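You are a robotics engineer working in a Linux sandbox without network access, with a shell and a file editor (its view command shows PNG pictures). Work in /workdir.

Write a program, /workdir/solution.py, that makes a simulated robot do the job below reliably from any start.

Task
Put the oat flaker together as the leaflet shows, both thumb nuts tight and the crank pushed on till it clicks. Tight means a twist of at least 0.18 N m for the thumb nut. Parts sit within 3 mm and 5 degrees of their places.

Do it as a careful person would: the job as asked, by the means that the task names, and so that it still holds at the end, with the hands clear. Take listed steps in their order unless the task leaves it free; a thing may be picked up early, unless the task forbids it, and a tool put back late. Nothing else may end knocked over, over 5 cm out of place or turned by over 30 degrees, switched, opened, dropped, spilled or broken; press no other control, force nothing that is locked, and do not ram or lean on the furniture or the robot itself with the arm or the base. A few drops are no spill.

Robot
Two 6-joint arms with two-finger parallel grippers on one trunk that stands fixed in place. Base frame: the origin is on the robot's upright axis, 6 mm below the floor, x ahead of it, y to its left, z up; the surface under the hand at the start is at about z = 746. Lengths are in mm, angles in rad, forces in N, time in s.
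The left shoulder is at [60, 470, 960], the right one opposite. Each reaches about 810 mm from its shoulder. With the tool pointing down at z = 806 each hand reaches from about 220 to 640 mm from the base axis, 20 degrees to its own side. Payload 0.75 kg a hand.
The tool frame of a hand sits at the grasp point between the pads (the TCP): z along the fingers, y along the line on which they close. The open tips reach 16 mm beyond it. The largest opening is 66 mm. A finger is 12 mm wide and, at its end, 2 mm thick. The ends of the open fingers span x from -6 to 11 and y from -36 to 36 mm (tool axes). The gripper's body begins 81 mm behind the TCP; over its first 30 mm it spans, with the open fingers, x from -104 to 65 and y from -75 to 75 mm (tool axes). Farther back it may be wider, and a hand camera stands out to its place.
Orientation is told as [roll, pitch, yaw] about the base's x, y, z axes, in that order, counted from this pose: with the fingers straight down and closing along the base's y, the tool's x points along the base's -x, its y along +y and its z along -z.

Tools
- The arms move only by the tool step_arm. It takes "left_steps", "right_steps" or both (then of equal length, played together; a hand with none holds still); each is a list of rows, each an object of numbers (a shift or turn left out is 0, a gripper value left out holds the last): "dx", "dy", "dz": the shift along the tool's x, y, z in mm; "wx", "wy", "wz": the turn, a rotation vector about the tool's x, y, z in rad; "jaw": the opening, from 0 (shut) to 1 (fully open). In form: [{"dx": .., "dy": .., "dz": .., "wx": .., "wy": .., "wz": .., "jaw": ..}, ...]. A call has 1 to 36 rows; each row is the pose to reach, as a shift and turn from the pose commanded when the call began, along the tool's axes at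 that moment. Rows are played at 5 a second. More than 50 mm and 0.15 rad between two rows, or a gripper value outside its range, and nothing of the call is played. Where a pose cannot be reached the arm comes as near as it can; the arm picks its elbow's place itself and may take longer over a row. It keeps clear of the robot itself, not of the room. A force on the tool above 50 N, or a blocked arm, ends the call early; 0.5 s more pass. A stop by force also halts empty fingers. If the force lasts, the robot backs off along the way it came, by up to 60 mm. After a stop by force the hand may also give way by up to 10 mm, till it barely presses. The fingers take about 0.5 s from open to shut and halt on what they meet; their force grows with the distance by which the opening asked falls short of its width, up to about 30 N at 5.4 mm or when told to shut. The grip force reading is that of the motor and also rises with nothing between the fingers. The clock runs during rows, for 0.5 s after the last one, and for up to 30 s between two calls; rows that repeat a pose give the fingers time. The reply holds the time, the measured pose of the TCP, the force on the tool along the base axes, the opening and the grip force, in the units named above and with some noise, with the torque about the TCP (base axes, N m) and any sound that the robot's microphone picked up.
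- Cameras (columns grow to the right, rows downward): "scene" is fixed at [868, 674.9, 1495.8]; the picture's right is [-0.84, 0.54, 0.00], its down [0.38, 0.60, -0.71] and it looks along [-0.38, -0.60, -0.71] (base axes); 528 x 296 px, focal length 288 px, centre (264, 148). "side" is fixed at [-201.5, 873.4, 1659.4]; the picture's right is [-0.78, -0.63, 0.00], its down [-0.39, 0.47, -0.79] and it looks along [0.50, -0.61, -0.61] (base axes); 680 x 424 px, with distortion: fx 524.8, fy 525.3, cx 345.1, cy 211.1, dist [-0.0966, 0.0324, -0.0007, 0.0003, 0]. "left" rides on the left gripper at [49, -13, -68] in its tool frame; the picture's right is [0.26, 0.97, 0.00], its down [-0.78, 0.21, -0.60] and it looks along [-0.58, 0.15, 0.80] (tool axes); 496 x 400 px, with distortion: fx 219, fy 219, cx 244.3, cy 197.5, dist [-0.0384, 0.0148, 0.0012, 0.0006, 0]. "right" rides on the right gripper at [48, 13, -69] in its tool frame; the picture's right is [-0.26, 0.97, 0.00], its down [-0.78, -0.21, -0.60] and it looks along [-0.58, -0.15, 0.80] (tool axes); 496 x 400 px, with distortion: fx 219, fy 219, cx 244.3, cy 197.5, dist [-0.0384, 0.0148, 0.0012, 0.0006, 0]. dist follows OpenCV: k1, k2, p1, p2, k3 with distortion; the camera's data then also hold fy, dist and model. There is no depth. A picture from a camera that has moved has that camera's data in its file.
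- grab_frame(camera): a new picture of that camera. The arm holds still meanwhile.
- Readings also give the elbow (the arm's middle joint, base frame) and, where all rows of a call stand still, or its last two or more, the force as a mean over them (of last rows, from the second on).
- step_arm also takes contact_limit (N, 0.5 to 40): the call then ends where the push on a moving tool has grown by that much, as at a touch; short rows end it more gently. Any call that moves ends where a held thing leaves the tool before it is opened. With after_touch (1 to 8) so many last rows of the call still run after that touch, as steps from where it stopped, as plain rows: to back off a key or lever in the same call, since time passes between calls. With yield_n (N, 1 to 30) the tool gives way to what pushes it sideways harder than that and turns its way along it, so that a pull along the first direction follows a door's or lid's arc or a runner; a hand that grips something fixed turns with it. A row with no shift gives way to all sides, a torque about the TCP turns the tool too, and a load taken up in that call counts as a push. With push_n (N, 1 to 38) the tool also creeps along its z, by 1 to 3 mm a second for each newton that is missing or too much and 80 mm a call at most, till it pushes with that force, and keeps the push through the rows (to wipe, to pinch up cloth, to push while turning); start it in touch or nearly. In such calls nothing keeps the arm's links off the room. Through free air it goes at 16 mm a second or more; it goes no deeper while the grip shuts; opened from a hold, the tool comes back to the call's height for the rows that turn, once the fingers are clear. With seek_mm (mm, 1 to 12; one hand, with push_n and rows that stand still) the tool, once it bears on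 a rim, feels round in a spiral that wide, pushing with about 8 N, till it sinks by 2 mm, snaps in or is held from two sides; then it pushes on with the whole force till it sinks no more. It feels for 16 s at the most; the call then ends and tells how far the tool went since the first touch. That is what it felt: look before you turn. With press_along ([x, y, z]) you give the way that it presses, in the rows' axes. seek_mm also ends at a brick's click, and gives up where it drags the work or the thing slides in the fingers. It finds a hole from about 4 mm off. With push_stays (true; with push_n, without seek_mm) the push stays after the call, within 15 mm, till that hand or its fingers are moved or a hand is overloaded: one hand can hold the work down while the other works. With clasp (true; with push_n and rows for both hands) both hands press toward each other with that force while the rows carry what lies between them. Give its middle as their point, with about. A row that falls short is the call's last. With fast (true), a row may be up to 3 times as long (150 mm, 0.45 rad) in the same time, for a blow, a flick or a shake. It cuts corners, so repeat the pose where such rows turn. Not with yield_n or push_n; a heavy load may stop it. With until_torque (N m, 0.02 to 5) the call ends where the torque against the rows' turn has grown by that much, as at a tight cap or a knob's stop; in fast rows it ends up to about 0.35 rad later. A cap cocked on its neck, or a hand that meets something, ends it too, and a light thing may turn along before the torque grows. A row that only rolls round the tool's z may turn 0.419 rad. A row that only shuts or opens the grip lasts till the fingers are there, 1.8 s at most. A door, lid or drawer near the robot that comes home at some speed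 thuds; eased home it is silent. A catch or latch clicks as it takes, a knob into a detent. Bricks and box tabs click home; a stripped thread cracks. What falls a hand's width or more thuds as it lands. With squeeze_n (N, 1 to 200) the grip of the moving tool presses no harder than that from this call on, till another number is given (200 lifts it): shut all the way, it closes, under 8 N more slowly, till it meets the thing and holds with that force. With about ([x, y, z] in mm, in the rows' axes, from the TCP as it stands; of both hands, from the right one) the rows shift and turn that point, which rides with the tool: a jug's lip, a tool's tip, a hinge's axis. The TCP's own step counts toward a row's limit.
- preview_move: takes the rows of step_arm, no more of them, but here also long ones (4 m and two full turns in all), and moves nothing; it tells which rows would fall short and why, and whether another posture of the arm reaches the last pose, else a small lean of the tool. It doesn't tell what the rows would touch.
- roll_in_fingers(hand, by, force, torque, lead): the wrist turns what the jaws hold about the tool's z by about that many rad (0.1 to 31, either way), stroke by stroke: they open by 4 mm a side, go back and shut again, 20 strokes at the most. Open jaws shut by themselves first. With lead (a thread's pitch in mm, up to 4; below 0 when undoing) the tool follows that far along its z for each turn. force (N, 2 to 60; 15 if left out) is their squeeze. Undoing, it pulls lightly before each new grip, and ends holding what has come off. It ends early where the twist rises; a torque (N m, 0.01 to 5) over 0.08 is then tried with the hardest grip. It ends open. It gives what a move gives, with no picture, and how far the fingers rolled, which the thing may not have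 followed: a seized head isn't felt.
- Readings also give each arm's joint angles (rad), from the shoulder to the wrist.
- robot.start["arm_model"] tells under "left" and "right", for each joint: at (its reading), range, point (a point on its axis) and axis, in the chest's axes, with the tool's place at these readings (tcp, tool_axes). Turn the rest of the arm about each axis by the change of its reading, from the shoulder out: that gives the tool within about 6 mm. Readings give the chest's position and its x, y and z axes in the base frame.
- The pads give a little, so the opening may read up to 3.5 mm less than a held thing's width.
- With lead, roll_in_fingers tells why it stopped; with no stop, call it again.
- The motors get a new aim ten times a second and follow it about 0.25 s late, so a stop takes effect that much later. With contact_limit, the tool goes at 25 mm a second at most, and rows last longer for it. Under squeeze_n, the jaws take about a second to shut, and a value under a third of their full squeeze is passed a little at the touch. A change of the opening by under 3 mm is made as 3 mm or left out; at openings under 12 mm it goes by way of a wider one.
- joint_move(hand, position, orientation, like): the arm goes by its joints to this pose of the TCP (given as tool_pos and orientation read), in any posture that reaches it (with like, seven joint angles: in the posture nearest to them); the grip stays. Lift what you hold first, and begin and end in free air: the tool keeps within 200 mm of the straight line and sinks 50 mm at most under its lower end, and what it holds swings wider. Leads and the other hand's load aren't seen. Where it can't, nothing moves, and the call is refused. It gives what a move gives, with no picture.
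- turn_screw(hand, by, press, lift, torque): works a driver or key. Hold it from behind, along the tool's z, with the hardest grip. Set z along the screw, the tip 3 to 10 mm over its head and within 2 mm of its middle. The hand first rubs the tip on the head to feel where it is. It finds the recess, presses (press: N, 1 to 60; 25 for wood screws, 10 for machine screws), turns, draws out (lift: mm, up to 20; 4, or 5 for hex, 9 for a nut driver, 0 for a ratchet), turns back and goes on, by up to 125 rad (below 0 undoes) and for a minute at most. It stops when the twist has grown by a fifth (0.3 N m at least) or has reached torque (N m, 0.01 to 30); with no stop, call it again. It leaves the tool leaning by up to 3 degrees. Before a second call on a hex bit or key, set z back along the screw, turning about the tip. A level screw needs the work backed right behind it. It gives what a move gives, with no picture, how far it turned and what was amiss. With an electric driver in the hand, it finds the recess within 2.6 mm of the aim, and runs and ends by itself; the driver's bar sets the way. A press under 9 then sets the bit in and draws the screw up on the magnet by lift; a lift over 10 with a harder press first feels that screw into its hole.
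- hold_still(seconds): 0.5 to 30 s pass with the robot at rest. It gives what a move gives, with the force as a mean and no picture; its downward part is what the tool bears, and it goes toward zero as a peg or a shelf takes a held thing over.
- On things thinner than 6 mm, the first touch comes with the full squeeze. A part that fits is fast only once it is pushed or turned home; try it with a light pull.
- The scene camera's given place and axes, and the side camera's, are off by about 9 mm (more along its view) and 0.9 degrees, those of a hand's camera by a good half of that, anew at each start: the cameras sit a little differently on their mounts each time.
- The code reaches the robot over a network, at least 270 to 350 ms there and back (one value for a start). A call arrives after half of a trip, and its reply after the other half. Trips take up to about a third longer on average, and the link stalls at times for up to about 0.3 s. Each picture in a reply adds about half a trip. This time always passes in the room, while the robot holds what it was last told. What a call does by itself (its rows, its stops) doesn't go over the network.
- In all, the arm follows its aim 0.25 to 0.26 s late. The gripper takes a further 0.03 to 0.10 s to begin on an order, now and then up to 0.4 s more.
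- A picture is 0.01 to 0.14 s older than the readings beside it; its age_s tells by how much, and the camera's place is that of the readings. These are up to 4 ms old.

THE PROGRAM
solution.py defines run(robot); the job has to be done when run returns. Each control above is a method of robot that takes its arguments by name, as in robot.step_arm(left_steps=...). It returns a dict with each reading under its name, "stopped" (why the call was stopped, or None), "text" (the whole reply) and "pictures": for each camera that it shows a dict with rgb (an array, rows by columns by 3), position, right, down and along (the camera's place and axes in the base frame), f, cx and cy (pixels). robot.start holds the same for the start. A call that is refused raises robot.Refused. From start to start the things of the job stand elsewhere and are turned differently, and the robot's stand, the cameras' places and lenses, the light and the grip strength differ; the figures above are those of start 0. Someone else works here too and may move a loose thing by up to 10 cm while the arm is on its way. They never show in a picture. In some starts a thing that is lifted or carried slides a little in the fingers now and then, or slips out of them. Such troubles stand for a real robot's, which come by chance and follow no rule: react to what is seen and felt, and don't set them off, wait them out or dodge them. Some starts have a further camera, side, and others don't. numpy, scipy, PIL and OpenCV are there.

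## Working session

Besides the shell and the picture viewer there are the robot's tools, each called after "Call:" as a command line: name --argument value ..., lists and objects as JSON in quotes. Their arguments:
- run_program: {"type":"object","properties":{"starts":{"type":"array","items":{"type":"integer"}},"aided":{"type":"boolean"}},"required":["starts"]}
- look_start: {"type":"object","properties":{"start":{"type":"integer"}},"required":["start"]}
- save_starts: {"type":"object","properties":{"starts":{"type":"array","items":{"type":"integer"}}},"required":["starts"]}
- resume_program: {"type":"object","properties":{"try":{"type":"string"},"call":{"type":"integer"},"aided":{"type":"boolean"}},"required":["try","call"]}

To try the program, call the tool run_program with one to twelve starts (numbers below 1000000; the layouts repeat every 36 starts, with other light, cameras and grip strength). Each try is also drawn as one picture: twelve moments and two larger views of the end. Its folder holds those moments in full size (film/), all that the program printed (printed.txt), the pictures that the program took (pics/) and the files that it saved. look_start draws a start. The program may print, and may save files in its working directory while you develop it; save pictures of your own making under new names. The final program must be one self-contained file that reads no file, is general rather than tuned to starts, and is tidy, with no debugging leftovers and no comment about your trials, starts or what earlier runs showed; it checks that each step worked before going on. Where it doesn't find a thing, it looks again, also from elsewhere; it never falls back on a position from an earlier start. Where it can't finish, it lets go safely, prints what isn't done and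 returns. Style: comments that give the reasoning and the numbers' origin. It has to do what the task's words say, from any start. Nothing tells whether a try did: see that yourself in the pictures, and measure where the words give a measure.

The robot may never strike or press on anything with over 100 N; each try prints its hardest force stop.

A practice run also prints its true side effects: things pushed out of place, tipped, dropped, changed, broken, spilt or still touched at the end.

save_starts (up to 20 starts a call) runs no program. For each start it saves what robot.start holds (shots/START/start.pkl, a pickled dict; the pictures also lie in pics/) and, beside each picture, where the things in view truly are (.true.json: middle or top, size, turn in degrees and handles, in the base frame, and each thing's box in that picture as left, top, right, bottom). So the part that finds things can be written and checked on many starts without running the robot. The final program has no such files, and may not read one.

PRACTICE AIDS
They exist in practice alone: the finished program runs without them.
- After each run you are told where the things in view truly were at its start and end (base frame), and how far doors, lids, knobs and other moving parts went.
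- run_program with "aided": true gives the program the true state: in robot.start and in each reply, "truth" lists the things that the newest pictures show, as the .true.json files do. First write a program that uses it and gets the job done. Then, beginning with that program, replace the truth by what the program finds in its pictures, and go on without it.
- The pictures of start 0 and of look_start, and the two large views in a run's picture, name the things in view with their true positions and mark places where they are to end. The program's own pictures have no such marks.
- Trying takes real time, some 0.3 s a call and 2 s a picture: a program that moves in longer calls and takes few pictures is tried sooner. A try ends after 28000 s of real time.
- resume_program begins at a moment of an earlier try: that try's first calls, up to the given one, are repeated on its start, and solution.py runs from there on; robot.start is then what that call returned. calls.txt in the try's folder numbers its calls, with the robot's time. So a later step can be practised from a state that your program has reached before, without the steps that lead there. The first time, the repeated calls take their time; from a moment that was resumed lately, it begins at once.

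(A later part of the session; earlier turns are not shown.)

```bash
cd /workdir; cat src/i_arm.py; cat dev/tr.sh; cat dev/ed.py
```

```text
# ---------------------------------------------------------------- moving and looking

class Arm:
    """One arm with its camera.  It is told true poses and works out what to command.

    Rows count from the commanded pose, so that is tracked in `aim`, as joint angles.  A joint
    rests off its aim by its sag under weight, and trails it by its friction, which grows with
    the load; both are made up for, and what is left is learnt for each way of turning.
    """

    SAG = np.array([0, 2.85, 3.3, 8, 5, 0]) / 1000  # rad for each N m
    DRAG = np.array([4.2, 3, 1.5, 3.5, 2, 8]) / 1000
    DRAG_PER_TORQUE = np.array([0, 1.5, 2.2, 5, 5, 0]) / 1000
    TRUST = np.array([.5, .6, .5, .2, .2, .15])  # the wrist's joints stop at random within 4 mrad
    YIELD = 1 / np.array([60, 265, 227, 78, 150, 10.4])  # rad for each N m: how far a blocked joint's aim must lead
    FULL = 200  # the squeeze that stands for no limit

    def __init__(self, robot, belief, room, hand, arms):
        self.robot, self.belief, self.room, self.hand, self.arms = robot, belief, room, hand, arms
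        self.aim, self.sure, self.learnt = None, False, np.zeros((2, 6))
        self.prop = np.zeros(6)  # what the robot adds to the command after a stop, so that the arm sags no further
        self.opening = 66.0  # as asked for; the belief has it as read
        self.hold = 0.0  # the opening as read when the load was taken
        self.squeeze = self.squeeze_told = self.FULL
        self.dropped, self.heard, self.mounts = None, "", []

    @property
    def tool(self):
        return self.belief.tool(self.hand)

    @property
    def load(self):
        return self.belief.held(self.hand)

    @property
    def width(self):
        return self.belief.jaws[self.hand]

    @property
    def joints(self):
        q = self.belief.q[self.hand]
        return q + self.belief.error(self.hand, q)

    def note(self, reply):
        """The tool's pose is read more finely than the joints are, so their angles are worked out from it."""
        for hand, sign in zip(HANDS, (-1, 1)):
            rough = np.delete(reply[hand + "_joint angles"], 2) * [sign, 1, 1, sign, 1, sign]
            R = Rotation.from_euler("xyz", reply[hand + "_orientation"]).as_matrix() @ FINGERS_DOWN
            q = joints_for(hand, pose(reply[hand + "_tool_pos"], R))
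            self.belief.moved(hand, q if np.abs(q - rough).max() < .02 else rough)
            self.belief.jaws[hand] = reply[hand + "_gripper_width"]
        self.heard += "".join(line for line in reply["text"].splitlines() if line.startswith("heard"))
        return reply

    def jump(self, q):
        """Goes to these joint readings with a joint move, after which the commanded pose is known exactly."""
        T, sign = tool_at(self.hand, q), -1 if self.hand == "left" else 1
        with contextlib.suppress(self.robot.Refused):
            self.note(self.robot.joint_move(
                hand=self.hand, like=np.insert(q * [sign, 1, 1, sign, 1, sign], 2, 0).tolist(), position=T[:3, 3].tolist(),
                orientation=Rotation.from_matrix(T[:3, :3] @ FINGERS_DOWN).as_euler("xyz").tolist()))
            self.aim, self.sure, self.prop = q.copy(), True, np.zeros(6)

    def aims_for(self, path):
        """The aims that take the joints along a path of true angles, and the way each turns last."""
        hand, before, aims = self.hand, self.belief.q[self.hand], []
        for i, true in enumerate(path):
            q = true - self.belief.error(hand, true)
            torque = self.belief.torques(hand, true)
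            drag = self.DRAG + self.DRAG_PER_TORQUE * np.abs(torque)
            low, high = -self.SAG * torque - drag + self.learnt[0], -self.SAG * torque + drag + self.learnt[1]
            if i == 0:
                way = np.clip(2 * (self.aim - before - low) / np.maximum(high - low, .002) - 1, -1, 1)
            way = np.clip(way + (q - before) / .0015, -1, 1)
            aims.append(q + low + (high - low) * (way + 1) / 2)
            before = q
        return aims, way

    def lead(self, force):
        """What to add to the aims for the tool to press with that force."""
        return self.YIELD * (force @ jacobian(self.hand, self.joints)[:3]) / 1000

    def rows(self, aims):
        back = inv(tool_at(self.hand, self.aim - self.prop))
        steps = [gap(back @ tool_at(self.hand, q - self.prop), np.eye(4)).tolist() for q in aims]
        return [dict(zip(("dx", "dy", "dz", "wx", "wy", "wz"), step), jaw=self.opening / 66) for step in steps]

    def play(self, moves, **options):
        """One call of the robot; `moves` has the aims for this arm, or for both."""
        rows = {arm.hand + "_steps": arm.rows(aims) for arm, aims in moves.items()}
        if self.squeeze != self.squeeze_told:
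            options["squeeze_n"] = self.squeeze
        try:
            reply = self.note(self.robot.step_arm(**rows, **options))
            self.squeeze_told = self.squeeze
        except self.robot.Refused as refusal:
            raise NoWay(f"the {self.hand} arm's move was refused: {refusal}") from refusal
        stopped = reply["stopped"] or "out of reach" * ("out of reach" in reply["text"])
        self.room.shyness += 5 * ("robot's body" in reply["text"])
        for arm in self.arms.values():
            arm.aim, q = moves.get(arm, [arm.aim])[-1], self.belief.q[arm.hand]
            # a stop sets the commanded pose to the measured one, that of the idle arm too
            if reply["stopped"] or stopped and arm in moves:
                arm.aim, arm.sure = q - self.SAG * self.belief.torques(arm.hand, q), False
            if reply["stopped"]:
                arm.prop = arm.aim - q
        if self.load and ("left the tool" in stopped or self.width < min(2, self.hold - 3)):
            self.lose()
        if stopped:
            raise Stopped(f"the {self.hand} arm stopped: {stopped}")
        return reply

    def lose(self):
        self.dropped = self.load
        self.belief.release(self.dropped, (3, 3, 3, .1, .1, .1))
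        raise Trouble(f"the {self.dropped.kind} has left the fingers")

    def send(self, aims):
        """Plays aims as rows; steps that are too long for a row are split."""
        split, before = [], self.aim
        for aim in aims:
            step = gap(tool_at(self.hand, aim), tool_at(self.hand, before))
            parts = max(1, math.ceil(np.linalg.norm(step[:3]) / 47), math.ceil(np.linalg.norm(step[3:]) / .14))
            split += [before + (aim - before) * (i + 1) / parts for i in range(parts)]
            before = aim
        return [self.play({self: split[first:first + 36]}) for first in range(0, len(split), 36)][-1]

    def follow(self, path, speed, free=True, rest=0, wait=0):
        """Goes along true joint angles at about `speed` mm a row, after `wait` still rows and before `rest` more."""
        path = np.array([self.joints] + list(path))
        tools = [tool_at(self.hand, q) for q in path]
        steps = np.array([gap(b, a) for a, b in zip(tools, tools[1:])])
        rows = np.maximum.reduce([np.linalg.norm(steps[:, :3], axis=1) / speed,
                                  np.linalg.norm(steps[:, 3:], axis=1) / np.minimum(.13, speed / 150),
                                  np.abs(np.diff(path, axis=0)).max(1) / .2]) + 1e-6
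        along = np.r_[0, np.cumsum(rows)]
        count = math.ceil(along[-1] + min(2, along[-1]))
        pace = np.minimum(np.minimum(np.arange(count) + 1, count - np.arange(count)) / 3, 1)
        marks = np.cumsum(pace) / pace.sum() * along[-1]
        aims, way = self.aims_for(np.stack([np.interp(marks, along, column) for column in path.T], 1))
        reply = self.send([self.aim] * wait + aims + aims[-1:] * rest)
        if free and not self.sure:
            self.aim = self.aim + np.clip(self.joints - path[-1], -.05, .05) * .8
        elif free:
            # joint errors that cancel at the tool, as shoulder's and elbow's do at full length, aren't friction's
            J = jacobian(self.hand, self.joints) * np.c_[[1, 1, 1, 200, 200, 200]] / 80
            miss = np.linalg.solve(J.T @ J + np.eye(6), J.T @ J @ (path[-1] - self.joints))
            miss *= self.TRUST * .008 / np.maximum(np.abs(miss), max(.008, *np.abs(miss[1:3])))
            self.learnt = np.clip(self.learnt + miss * np.array([way < -.9, way > .9]), -.02, .02)
        return reply

    def path_through(self, poses, giving=False):
        """Joint angles for poses that lie close together, or None where the arm can't follow them.

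        If `giving`, the wrist stays at its limits where the poses would take it beyond.
        """
        path, low, high = joints_for(self.hand, poses), LOWEST + [0, 0, .33, .02, 0, .02], HIGHEST - .02
        if giving:
            path[1:, 3:] = np.clip(np.unwrap(path, axis=0), low + .02, high - .02)[1:, 3:]
        fine = (path[1:] > low).all() and (path[1:] < high).all()
        return path if fine and np.abs(np.diff(path, axis=0)).max(initial=0) < .5 else None

    def slide(self, T, speed=12, free=True, rest=0):
        """Goes straight to a true pose."""
        d = gap(T, self.tool)
        count = 2 + int(np.linalg.norm(d[:3]) / 12 + np.linalg.norm(d[3:]) / .08)
        # with a nearly straight wrist the joints turn fast, which takes finer steps
        for steps in (count, 8 * count):
            path = self.path_through([nudge(self.tool, d * t) for t in np.linspace(0, 1, steps)])
            if path is not None:
                return self.follow(path[1:], speed, free, rest)
        raise NoWay(f"the {self.hand} arm can't go straight there")

    def approach(self, T, tolerance, across=0 * Z):
        """Slides to a pose in free air, and again while it is further off than that, the way `across` aside."""
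        learnt, misses, end = self.learnt, [], self.load.T if self.load else np.eye(4)
        for _ in range(3):
            self.slide(T, 6, rest=1)
            miss = gap(T @ end, self.tool @ end)[:3]
            misses.append(miss - .7 * (miss @ across) * across)
            if np.linalg.norm(misses[-1]) < tolerance:
                return
        # if it came no nearer, it is touching something, and there was nothing to learn
        if misses[-1] @ misses[0] > .7 * misses[0] @ misses[0]:
            self.learnt = learnt

    def withdraw(self):
        """Takes the empty hand back and up from what it has been at, as far as the arm allows."""
        for back in (withdrawn(self.tool, 55), self.tool @ pose(-45 * Z), withdrawn(self.tool, 25)):
            with contextlib.suppress(NoWay):
                return self.slide(back, 6, free=False)
        raise NoWay(f"the {self.hand} hand can't draw back")

    def ascent(self, T, height):
        """The way up from T, drawn in toward the shoulder where the arm would be too near its full length."""
        poses, wrist = [], T[:3, 3] - HAND * T[:3, 2] - SHOULDER[self.hand]
        for h in np.linspace(0, height, 2 + int(height / 12)):
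            level_reach = math.sqrt(max(max(600 ** 2, wrist @ wrist) - (wrist[2] + h) ** 2, 1))
            poses.append(shifted(T, h * Z - unit(wrist * [1, 1, 0]) * max(0, np.hypot(*wrist[:2]) - level_reach)))
        return self.path_through(poses, giving=True)

    def gaps(self, path, cap=20):
        opening = max(self.width, self.opening)
        return self.room.clearance(self.hand, [tool_at(self.hand, q) for q in path], opening, self.load, cap=cap)

    def arches(self, T):
        """Ways up, across and down to T, the lower first; then the same after a step back from the other arm."""
        # things may have been moved since they were seen, so an empty hand crosses above them all
        far = self.room.frame is not None and not self.load and np.linalg.norm(gap(T, self.tool)[:2]) > 80
        least = self.room.table + 175 if far else -np.inf
        for aside in (0 * X, SIDE[self.hand] * 90 * Y - 20 * X, -70 * self.tool[:3, 2], SIDE[self.hand] * 60 * Y - 70 * X):
            start = shifted(self.tool, aside)
            higher = max(start[2, 3], T[2, 3])
            back = self.path_through([shifted(self.tool, t * aside) for t in np.linspace(0, 1, 1 + 6 * aside.any())])
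            for lift, top in [(0, least), (30, least)] + [(30, max(higher + h, least)) for h in (0, 40, 90, 150, 220)]:
                up, down = (self.ascent(E, max(lift, top - E[2, 3])) for E in (start, T))
                if back is not None and up is not None and down is not None:
                    count = 2 + int(np.abs((up[-1] - down[-1]) * [650, 600, 500, 200, 220, 120]).sum() / 25)
                    yield np.r_[back[1:], up[1:], np.linspace(up[-1], down[-1], count)[1:-1], down[::-1]]

    def route(self, T, needed):
        """The first way to T that keeps 20 mm clear, or else the clearest; and its gaps.  A narrow one only if needed."""
        ends, ways, narrow = self.gaps([self.joints, joints_for(self.hand, T)]), [], []
        for path in self.arches(T):
            # near its ends the way need be no clearer than the ends are
            places, gaps = np.array([tool_at(self.hand, q)[:3, 3] for q in path]), self.gaps(path)
            away = np.linalg.norm(places[:, None] - [self.tool[:3, 3], T[:3, 3]], axis=2)
            spare = (gaps - np.minimum((ends - 1 + .15 * away).min(1), 20)).min()
            if spare >= 0:
                return path, gaps
            if (gaps > np.minimum((np.minimum(ends, 3) - 1.5 + .02 * away).min(1), 6)).all():
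                ways.append((spare, path, gaps))
            elif needed and gaps.min() > min(ends.min(), 3) - 1.5:
                narrow.append((np.minimum(gaps - 6, 0).sum(), path, gaps))
            if len(ways) == 7:
                break
        if not (ways := ways or narrow):
            self.room.barred += [(self.hand, T)] * needed
            raise NoWay(f"the {self.hand} arm finds no clear way")
        return max(ways, key=lambda way: way[0])[1:]

    def anchor(self):
        """Makes sure of the commanded pose again, if there is room for that."""
        if not self.sure and self.gaps([self.joints], 30)[0] >= 30:
            self.jump(self.aim)

    def travel(self, T, needed=True):
        """The arm trails its aim and so cuts corners; it goes the slower the less room there is."""
        self.anchor()
        path, gaps = self.route(T, needed)
        self.follow(path, np.interp(gaps, (3, 20), (6, 28 if self.load else 42)), rest=1)
        self.anchor()

    def grip(self, opening):
        """Sets the opening and waits for the fingers."""
        self.opening = float(np.clip(opening, 0, 66))
        self.send([self.aim] * 3)

    def look(self):
        pic = Picture(self.robot.grab_frame(camera=self.hand)["pictures"][self.hand])
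        # The picture's own pose tells how the arm has settled since the last reading.  It is reckoned
        # with a mount that may be 2 mm off the usual one, which is told by what mostly lies between the two.
        self.mounts.append(gap(inv(tool_at(self.hand, self.belief.q[self.hand])) @ pic.told, MOUNT[self.hand]))
        q = joints_for(self.hand, pic.told @ inv(nudge(MOUNT[self.hand], np.median(self.mounts, 0))))
        if np.abs(q - self.belief.q[self.hand]).max() < .02:
            self.belief.moved(self.hand, q)
        return pic

    def facing(self, point, R, distance, above=25 * DEG):
        """The tool pose with axes R whose camera has the point `above` its axis, clear of the fingers."""
        ray = MOUNT[self.hand][:3, :3] @ [0, -math.sin(above), math.cos(above)]
        return pose(point - R @ (MOUNT[self.hand][:3, 3] + distance * ray), R)

    def heading(self, point):
        return math.atan2(*(point - SHOULDER[self.hand])[1::-1])

    def view(self, point, distance, turn=0.0, tilt=0.0, roll=0.0, toll=None):
        """Goes where the camera sees the point, as nearly as may be from the side and distance asked.

        `toll` gives a further cost for each place of the camera.
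        """
        options, self.opening = [], self.opening if self.load else 66.0
        for swing, lean, far in itertools.product((0, -.3, .3, -.6, .6, -1, 1), np.arange(-20, 101, 15) * DEG,
                                                  (1, 1.15, 1.35, 1.6, 2, 2.5)):
            T = self.facing(point, leaning(self.heading(point) + turn + swing, lean, roll), distance * far)
            options.append((abs(swing) + 1.5 * abs(lean - tilt) + 3 * (far - 1), T))
        costs, tools = (np.array(column) for column in zip(*options))
        costs += .5 * strain(self.hand, tools)
        if toll:
            costs[np.isfinite(costs)] += [toll(T @ MOUNT[self.hand]) for T in tools[np.isfinite(costs)]]
        for i in np.argsort(costs)[:100]:
            if np.isfinite(costs[i]) and self.gaps([joints_for(self.hand, tools[i])], 25)[0] >= 25:
                with contextlib.suppress(NoWay):
                    return self.travel(tools[i], needed=False)
        raise NoWay(f"the {self.hand} camera finds no place to look from")

    def park(self):
        if np.linalg.norm(gap(self.tool, PARKED[self.hand])[:3]) > 50:
            self.travel(PARKED[self.hand])


#!/bin/bash
# tr.sh RUN...: only what went wrong (retries, jams, troubles), repeats folded
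for r in "$@"; do echo "== $r"; grep -E "ENTRY [a-z ]* [1-9] depth|TROUBLE|FORGET|TEXT|NOLINE|JAM|UNSEEN|SLID|STRAYED|TWIST False|PULL|REFUSED|Error|VERIFY.*(False|None)" /workdir/runs/$r/log.txt | grep -v "heard: snap" | sed -E 's/^ *([0-9]+) +[0-9.]+ +/\1 /; s/ +/ /g; s/\[ /[/g; s/(NOLINE).*/\1/; s/(VERIFY.*(False|None)).*/\1/; s/; the commanded pose.*//; s/TEXT step_arm //; s/TROUBLE /!/; s/ depth .*\// /; s/ of [0-9.]*$//' | awk '{n=$1; $1=""; if(seen[$0]++<2) printf "%s%s; ",n,substr($0,1,110)}END{print ""}' | cut -c1-${W:-900}; done
def sub(f,a,b,n=1):
    f='/workdir/src/'+f.removesuffix('.py')+'.py' if '/' not in f else f
    s=open(f).read(); assert s.count(a)>=1,(f,a); open(f,'w').write(s.replace(a,b,n))
def between(f,a,b,new):
    """replace from the start of a up to the start of b (None: the end)"""
    f='/workdir/src/'+f.removesuffix('.py')+'.py' if '/' not in f else f
    s=open(f).read(); i=s.index(a); j=len(s) if b is None else s.index(b,i); open(f,'w').write(s[:i]+new+s[j:])
```

```bash
cd /workdir; cat src/j_scout.py
```

```text
# ---------------------------------------------------------------- seeing the work

# On which side of the base each kind of part is laid out, and how many there are.
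KIT = {"side": ("left", 2), "plate": ("left", 1), "cup": ("left", 1), "clamp": ("left", 2), "block": ("left", 2),
       "nut": ("left", 2), "brush": ("left", 1), "lid": ("right", 1), "hopper": ("right", 1),
       "long roller": ("right", 1), "short roller": ("right", 1), "crank": ("right", 1)}


def girth(corners, tool):
    """The width of the convex hull of these corners between the fingers, at the height of the pads."""
    across, up = corners @ tool[:3, 1], corners[:, 2] - carry(tool, PAD)[2]
    up -= np.clip(0, up.min() + 2, up.max() - 2)
    share = up[up > 0, None] / (up[up > 0, None] - up[up <= 0])
    return np.ptp(across[up > 0, None] * (1 - share) + across[up <= 0] * share)


class Scout:
    """Finds the base, the trays and the parts, and keeps the belief about them fresh."""

    def __init__(self, belief, room, arms):
        self.belief, self.room, self.arms = belief, room, arms
        self.base, self.seated = None, dict.fromkeys(HANDS, 0)
        self.lost_at, self.strayed = None, False  # where something was last missed, and whether the base was

    def of_kind(self, *kinds):
        return [body for body in self.belief.bodies if body.kind in kinds]

    @property
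    def trays(self):
        return self.of_kind("left tray", "right tray")

    @property
    def flaker(self):
        return [self.base] + [body for body in self.belief.bodies if body.fitted]

    @property
    def loose(self):
        return [body for body in self.of_kind(*KIT) if not body.fitted and not body.hand]

    def lacks(self, kind):
        return len(self.of_kind(kind)) < KIT[kind][1]

    def on_base(self, point):
        return carry(self.base.T, np.multiply(point, self.belief.size))

    def floor_under(self, points):
        """The height of the table, a tray's floor or the base under each point."""
        size, height = self.belief.size, np.zeros(len(points))
        for body, half, high in [(tray, TRAY, TRAY_FLOOR) for tray in self.trays] + [(self.base, BASE, BASE_HIGH)]:
            height[(np.abs(carry(inv(body.T), points)[:, :2]) < half * size).all(1)] = high
        return self.base.T[2, 3] + (height - BASE_HIGH) * size

    def check_seat(self, arm, pic):
        """The open fingers in the picture tell how the camera sits on the hand."""
        belief, hand = self.belief, arm.hand
        if self.seated[hand] < 3 and arm.width > 65.5:
            M, H = belief.sight(hand, arm.tool, belief.tool_rows(hand), sized=False)
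            P = H @ belief.P @ H.T
            # the black fingers have inner edges too, which might be taken for their outline
            rough = Match(pic.silhouette(), open_fingers(), M, 1.0, P + belief.FLOOR / 4, tries=8)
            match = Match(pic, open_fingers(), rough.T, 1.0, P / 400 + belief.FLOOR / 4)
            if match.share > .65 and rough.surprise < 5:
                belief.accept(match, M, H, 1.0)
                self.seated[hand] += 1

    def refresh(self, arm, pic, body, *extras):
        """Takes in a body if the picture shows it where it is expected or, clearly better, within a further doubt.

        Gives True if so, False if it is plainly not there, and None if the picture can't tell.
        """
        usual, first = LOOKS[body.kind][2], self.belief.match(arm.hand, pic, body)

        def worth(match):
            fair = match.share > .7 * usual and match.length > (45 if match.seen > .2 else 450) and match.surprise < 5
            return match.all_round * min(1, 1.2 * match.length / max(first.length, 1)) if fair else -1

        best, doubt = first, np.zeros(6)
        for extra in extras if body.hand or first.seen > .4 or first.length > 450 else ():
            if worth(best) < .9 * usual:
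                match = self.belief.match(arm.hand, pic, body, extra, tries=8)
                if worth(match) > worth(best) + .12:
                    best, doubt = match, extra
        if worth(best) >= 0:
            self.belief.loosen(body, doubt)
            self.belief.take(arm.hand, body, best)
            return True
        least = .5 if first.seen > .6 and first.length > 60 else .15 if first.seen > .4 and first.length > 150 else 0
        return False if first.all_round < least * usual else None

    def track_flaker(self, arm, pic, body):
        """The flaker stands loose, so where a large part of it isn't as expected, the whole may have slid."""
        slid = (7, 7, .1, .001, .001, .07)
        match = self.belief.match(arm.hand, pic, body, slid, tries=8)
        if match.share > .55 and match.all_round > .45 and match.seen > .35 and match.length > 250 and match.surprise < 5:
            self.belief.jolt(self.flaker, slid)
            self.belief.take(arm.hand, body, match)
            return True
        return False

    def find_flaker(self, arm):
        """Seeks the base from above, up to 140 mm from where it was."""
        belief, start = self.belief, self.base.T
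        for turn, tilt in ((0, 20), (-.7, 25), (.5, 10), (-.3, 40)):
            for view in self.outlook(arm, self.base.T[:3, 3], 380, turn, tilt, bare=True):
                rough = view.guesses("base", np.eye(4), spots_about(start, (140, 140), 7),
                                     yaw_of(start) + np.arange(-54, 55, 6) * DEG, np.ones_like(view.colour["warm"]))
                for T in distinct(self.base.shape, rough, 8) + [start]:
                    motion = T @ inv(self.base.T)
                    for body in self.flaker:
                        body.T = motion @ body.T
                    if self.track_flaker(arm, view.pic, self.base):
                        self.strayed = False
                        return
        raise Trouble("the base is not to be seen")

    def glance(self, arm):
        """A picture, with the camera's place checked against the flaker's large parts."""
        pic, marks = arm.look(), [body for body in self.flaker if body.kind in ("base", "side", "plate")]
        self.check_seat(arm, pic)
        seen = [self.refresh(arm, pic, body) for body in marks]
        if not any([there or self.track_flaker(arm, pic, body) for body, there in zip(marks, seen)]):
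            matches = [self.belief.match(arm.hand, pic, body) for body in marks]
            length, found = sum(m.length for m in matches), sum(m.length * m.share for m in matches)
            self.strayed |= seen[0] is False or length > 500 and found < .22 * length
        return pic

    def review(self, arm, pic):
        """Checks the loose things near the camera, which may have been shoved or turned; forgets those that are gone."""
        eye = self.belief.camera(arm.hand)[:3, 3]
        for body in sorted(self.trays + self.loose, key=lambda b: -b.shape.radius):
            if np.linalg.norm(body.T[:3, 3] - eye) < 300 + body.shape.radius:
                if self.refresh(arm, pic, body, (8, 8, 2, .01, .01, .04), (5, 5, 3, .05, .05, .25)) is False:
                    self.forget(body)

    def confirm(self):
        if self.lost_at is not None or self.strayed:
            raise Trouble("things are not where they were")

    def forget(self, body):
        self.lost_at = self.belief.where(body)[:3, 3]
        self.belief.bodies.remove(body)

    def find_base(self):
        arm, belief = self.arms["right"], self.belief
        for x, y in ((370, -85), (300, -130), (340, -20), (400, -200), (450, -150), (300, -60)):
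            arm.travel(pose((x, y, 1070), leaning(.3, 20 * DEG)))
            pic = arm.look()
            self.check_seat(arm, pic)
            view = View(belief, "right", pic)
            # the table is at about 746, give or take the robot's stand and the uncorrected arm
            rough = view.guesses("base", np.eye(4), spots_about(pose((490, -60, 760)), (200, 240), 8),
                                 np.arange(-24, 25, 6) * DEG, view.unexplained())
            P = np.diag(np.square((12, 12, 20, .05, .05, .06)))
            matches = [view.match(SHAPES["base"], T, P) for T in distinct(SHAPES["base"], rough, 6)]
            for match in sorted(matches, key=lambda m: -m.share):
                if match.share > .5 and match.seen > .6 and view.paint("base", match) > .6:
                    T = view.camera @ match.T
                    self.base = belief.add(Body("base", level(T[:3, 3], yaw_of(T))), (40, 40, 30, .0005, .0005, .15))
                    belief.take("right", self.base, match)
                    self.room.frame = self.base.T
                    return
        raise Trouble("the base is not to be seen")

    def calibrate(self, arm):
        """Views of the base from several sides tell the joints' zero errors apart from the base's place."""
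        self.arms[OTHER[arm.hand]].park()
        inward, good, self.room.unseen = -SIDE[arm.hand], 0, 170
        for turn, tilt, roll in ((0, 25, 0), (.7, 5, 0), (-.8, 35, 0), (-.2, 55, 1.3), (.3, 45, -1), (-.4, 15, .5),
                                 (0, 40, 0), (.5, 25, 0)):
            arm.view(self.on_base((0, 0, 40)), 215, turn * inward, tilt * DEG, roll * inward)
            pic = arm.look()
            self.check_seat(arm, pic)
            match = self.belief.match(arm.hand, pic, self.base, tries=4 if good > 1 else 12)
            if match.share > .52 and match.seen > .5:
                self.belief.take(arm.hand, self.base, match)
                self.room.frame = self.base.T
                good += 1
            if good >= 5:
                return
        if good < 3:
            raise Trouble(f"the {arm.hand} camera can't make out the base")

    def green_oblong(self, views, side):
        """The tray's pose on that side of the base that covers most green and least bare table, and how much."""
        step, half = 5, 90
        centre = self.room.frame @ pose((60, side * 500, -BASE_HIGH))
        spots = spots_about(centre, (step * half,) * 2, step) + TRAY_FLOOR * Z
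        votes, voters = np.zeros(len(spots)), np.full(len(spots), 1e-3)
        for view in views:
            points = carry(view.back, spots)
            shown = view.shows(points, view.robot)
            votes += shown * view.lookup(view.colour["green"] - .7 * view.colour["pale"], points)
            voters += shown
        plan, best = (votes / voters).reshape(2 * half + 1, -1).astype(np.float32), (-np.inf, None)
        box = tuple(round(length * self.belief.size / step) for length in 2 * TRAY[::-1])
        for degrees in range(-88, 90, 2):
            askew = cv2.warpAffine(plan, cv2.getRotationMatrix2D((half, half), -degrees, 1), plan.shape)
            _, most, _, (v, u) = cv2.minMaxLoc(cv2.blur(askew, box, borderType=cv2.BORDER_CONSTANT))
            if most > best[0]:
                best = most, centre @ level(0 * Z, degrees * DEG) @ pose(step * np.array([u - half, v - half, 0]))
        return best

    def seek_tray(self, views, hand):
        """Takes in that side's tray if the views bear it out; gives where it most likely is."""
        kind = hand + " tray"
        if self.of_kind(kind):
            return self.of_kind(kind)[0].T
        cover, T = self.green_oblong(views, SIDE[hand])
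        sighting = Sighting(kind, T, (6, 6, 1.5, .004, .004, .03), views)
        if cover > .3 and sighting.merit > .55:
            self.belief.add(Body(kind, sighting.T), (2, 2, 1, .003, .003, .008))
        return T if cover > .15 else self.room.frame @ pose((-30, SIDE[hand] * 320, -BASE_HIGH))

    def seek(self, views, kind, fallen):
        """Finds as many parts of a kind as are missing, on the table and the trays; gives the doubtful ones."""
        # small parts may stand aslant on a tray's rim
        shape, lean = SHAPES[kind], .2 if kind in ("nut", "cup") else .1 if fallen else .05
        spread, hunches = (4, 4, 3, lean, lean, .15), []
        for view in views[::-1]:
            if not self.lacks(kind):
                break
            if (kind, fallen) not in view.leads:
                under = level(view.camera[:3, 3] + 100 * view.camera[:3, 2])
                spots = spots_about(under, (340, 340), 4 if shape.radius < 40 else 6)
                # the cradles hold the rollers 4 mm above the floor
                spots[:, 2] = self.floor_under(spots) + 4 * ("roller" in kind)
                reach = np.min([np.linalg.norm(spots - SHOULDER[hand], axis=1) for hand in HANDS], 0)
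                spots = spots[(carry(inv(self.room.frame), spots)[:, 0] > -240) & (reach < 810)]
                free = view.unexplained([self.base] * fallen)
                rough = [guess for rest, yaws in rests(kind, self.belief.size, fallen)
                         for guess in view.guesses(kind, rest, spots, yaws, free)]
                view.leads[kind, fallen] = [T for T in distinct(shape, rough, 8 if fallen else 5)
                                            if Sighting(kind, T, spread, [view]).merit > .3]
            order = sorted(views, key=lambda other: other is not view)
            sightings = [Sighting(kind, T, spread, order) for T in view.leads[kind, fallen]]
            # some parts look much the same upside down, which is far less likely
            for best in sorted(sightings, key=lambda s: -s.merit - .15 * upright(kind, s.T)):
                if best.merit > .4 and self.lacks(kind) and self.room.free(shape, best.T, self.trays) > -3:
                    if best.merit > .72:
                        self.admit(best, order)
                    else:
                        hunches.append(best)
        return hunches

    def admit(self, sighting, views):
        """Pictures tell a small part's tilt poorly, so it counts as lying flat unless it plainly leans, as on a rim."""
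        kind, middle = sighting.kind, carry(sighting.T, SHAPES[sighting.kind].middle)
        beyond = [(np.abs(carry(inv(tray.T), middle)[:2]) - TRAY * self.belief.size).max() for tray in self.trays]
        by_rim = any(abs(distance + 3) < SHAPES[kind].radius + 6 for distance in beyond)
        flat = Sighting(kind, levelled(kind, sighting.T), (4, 4, 3, .01, .01, .1), views)
        if flat.merit > sighting.merit - (.12 if by_rim else .3):
            self.reconsider(self.belief.add(Body(kind, flat.T), (3, 3, 2, .015, .015, .05)), views)
        else:
            self.belief.add(Body(kind, sighting.T), (3, 3, 2, .12, .12, .05))

    def reconsider(self, body, views, tool=None, width=0.0):
        """Says whether the views, and the width that was felt with the tool there, show a part to lie on another face."""
        if body.kind not in TWINS:
            return False
        kind, size, (height, turns) = body.kind, self.belief.size, TWINS[body.kind]
        twins = [body.T @ tipped(np.eye(4), height * size * Z, turn * DEG * X) for turn in turns]
        twins = [body.T] + [T for T in twins if np.linalg.norm(gap(levelled(kind, T), T)[3:]) < .5]
        sightings = [Sighting(kind, T, (2, 2, 2, .03, .03, .05), views, [body]) for T in twins]
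        # a part that is gripped askew seems wider than it is, but none seems narrower
        excess = [0 if tool is None else width - girth(carry(T, body.shape.hull * size), tool) for T in twins]
        felt = np.interp(excess, (-1.6, -.8, .6, 1.2), (.3, 1.25, 1.25, 1))
        best = np.argmax([max(s.proof + 50, 10) * fit * (1 + .1 * upright(kind, s.T) + .03 * (s is sightings[0]))
                          for s, fit in zip(sightings, felt)])
        LOG('TWINS', kind, best, [int(s.proof) for s in sightings], felt)
        if best:
            body.T = sightings[best].T
            self.belief.open(body, (3, 3, 2, .015, .015, .15))
        return best > 0

    def outlook(self, arm, point, distance, turn, tilt, bare=False):
        """A view of the point from above all that is not yet found, in a list; none if there is no way.

        Unless it is `bare`, what is known is checked in it.
        """
        self.room.unseen = 50 + max([SHAPES[kind].high[2] for kind in filter(self.lacks, KIT)] + [210 * bare])
        try:
            arm.view(point, distance, yaw_of(self.room.frame) - arm.heading(point) + SIDE[arm.hand] * turn, tilt * DEG)
        except NoWay:
            return []
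        finally:
            self.room.unseen = 0
        pic = arm.look() if bare else self.glance(arm)
        if not bare:
            self.review(arm, pic)
        return [View(self.belief, arm.hand, pic)]

    def survey(self, hand, kinds, near=None):
        """Looks about a point, or that side's tray, till no part of these kinds is missing; says if none is."""
        arm, views, inspected = self.arms[hand], [], []
        self.arms[OTHER[hand]].park()
        outlooks = [(-100, -70, -.3, 0), (-100, 100, .2, 0), (80, 100, .4, 10), (80, -70, -.4, 10), (-10, 10, .9, 25),
                    (-10, 10, -.8, 25), (-170, 10, 0, -10), (170, 10, 0, 15), (-20, -170, -.6, 5), (-20, 200, .6, 5)]
        if near is not None:
            outlooks = [(0, 0, -.4, 5), (0, 0, .6, 15)] + outlooks
        for i, (ahead, out, turn, tilt) in enumerate(outlooks):
            tray = self.seek_tray(views if i >= 4 else [], hand)
            point = (tray[:3, 3] if near is None else near) + self.room.frame[:3, :3] @ [ahead, SIDE[hand] * out, 0]
            views = views[-5:] + self.outlook(arm, point, 300, turn, tilt)
            if i >= 3:
                self.seek_tray(views, hand)
            if i < 1 or i < 6 and not self.of_kind(hand + " tray"):
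                continue
            fallen = near is not None or i >= 7
            hunches = [hunch for kind in kinds for hunch in self.seek(views, kind, fallen)]
            for hunch in sorted(hunches, key=lambda h: -h.merit):
                point = hunch.T[:3, 3]
                if (self.lacks(hunch.kind) and self.room.free(SHAPES[hunch.kind], hunch.T, self.trays) > -3
                        and len(inspected) < i + 2 and all(np.linalg.norm(point - p) > 25 for p in inspected)):
                    inspected.append(point)
                    close = self.outlook(arm, point, 190, -.5, 5) + self.outlook(arm, point, 190, .5, 15)
                    for kind in kinds:
                        self.seek(close, kind, fallen)
            if not any(map(self.lacks, kinds)):
                return True
        return False

    def find_again(self):
        """Seeks what is missing: first where something was lost, then about the trays and the base."""
        places = [(KIT[kind][0], None) for kind in filter(self.lacks, KIT)][:1]
        if self.lost_at is not None and len(self.trays) == 2:
            places.insert(0, ("left" if self.lost_at[1] > 0 else "right", np.r_[self.lost_at[:2], self.room.table]))
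        places += [(hand, self.on_base(-BASE_HIGH * Z)) for hand in HANDS] + [(hand, None) for hand in HANDS]
        for hand, near in places:
            if any(map(self.lacks, KIT)):
                self.survey(hand, list(filter(self.lacks, KIT)), near)
        self.lost_at = None

    def watch(self, arm, body):
        """Takes an idle arm's camera to where it best sees a part on the flaker, from its own side or the front."""
        T, size, camera = self.belief.where(body), self.belief.size, self.belief.camera(arm.hand)
        covers = [(shape, inv(camera @ U), scale) for shape, U, scale, _ in self.belief.covers(arm.hand, [body])]
        # what matters is the end of the part that goes in first
        points = body.shape.filling[np.argsort(np.linalg.norm(body.shape.filling, axis=1))[:40]]
        points = carry(T, points * size)

        def toll(place):
            hidden = [shape.hides(carry(back, place[:3, 3]) / scale, carry(back, points) / scale)
                      for shape, back, scale in covers]
            return 5 * np.any(hidden, 0).mean()

        turn = yaw_of(self.base.T) - SIDE[arm.hand] * 65 * DEG - arm.heading(T[:3, 3])
        with contextlib.suppress(NoWay):
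            arm.view(.8 * T[:3, 3] + .2 * self.base.T[:3, 3], 170 + body.shape.radius, turn, 45 * DEG, toll=toll)
```

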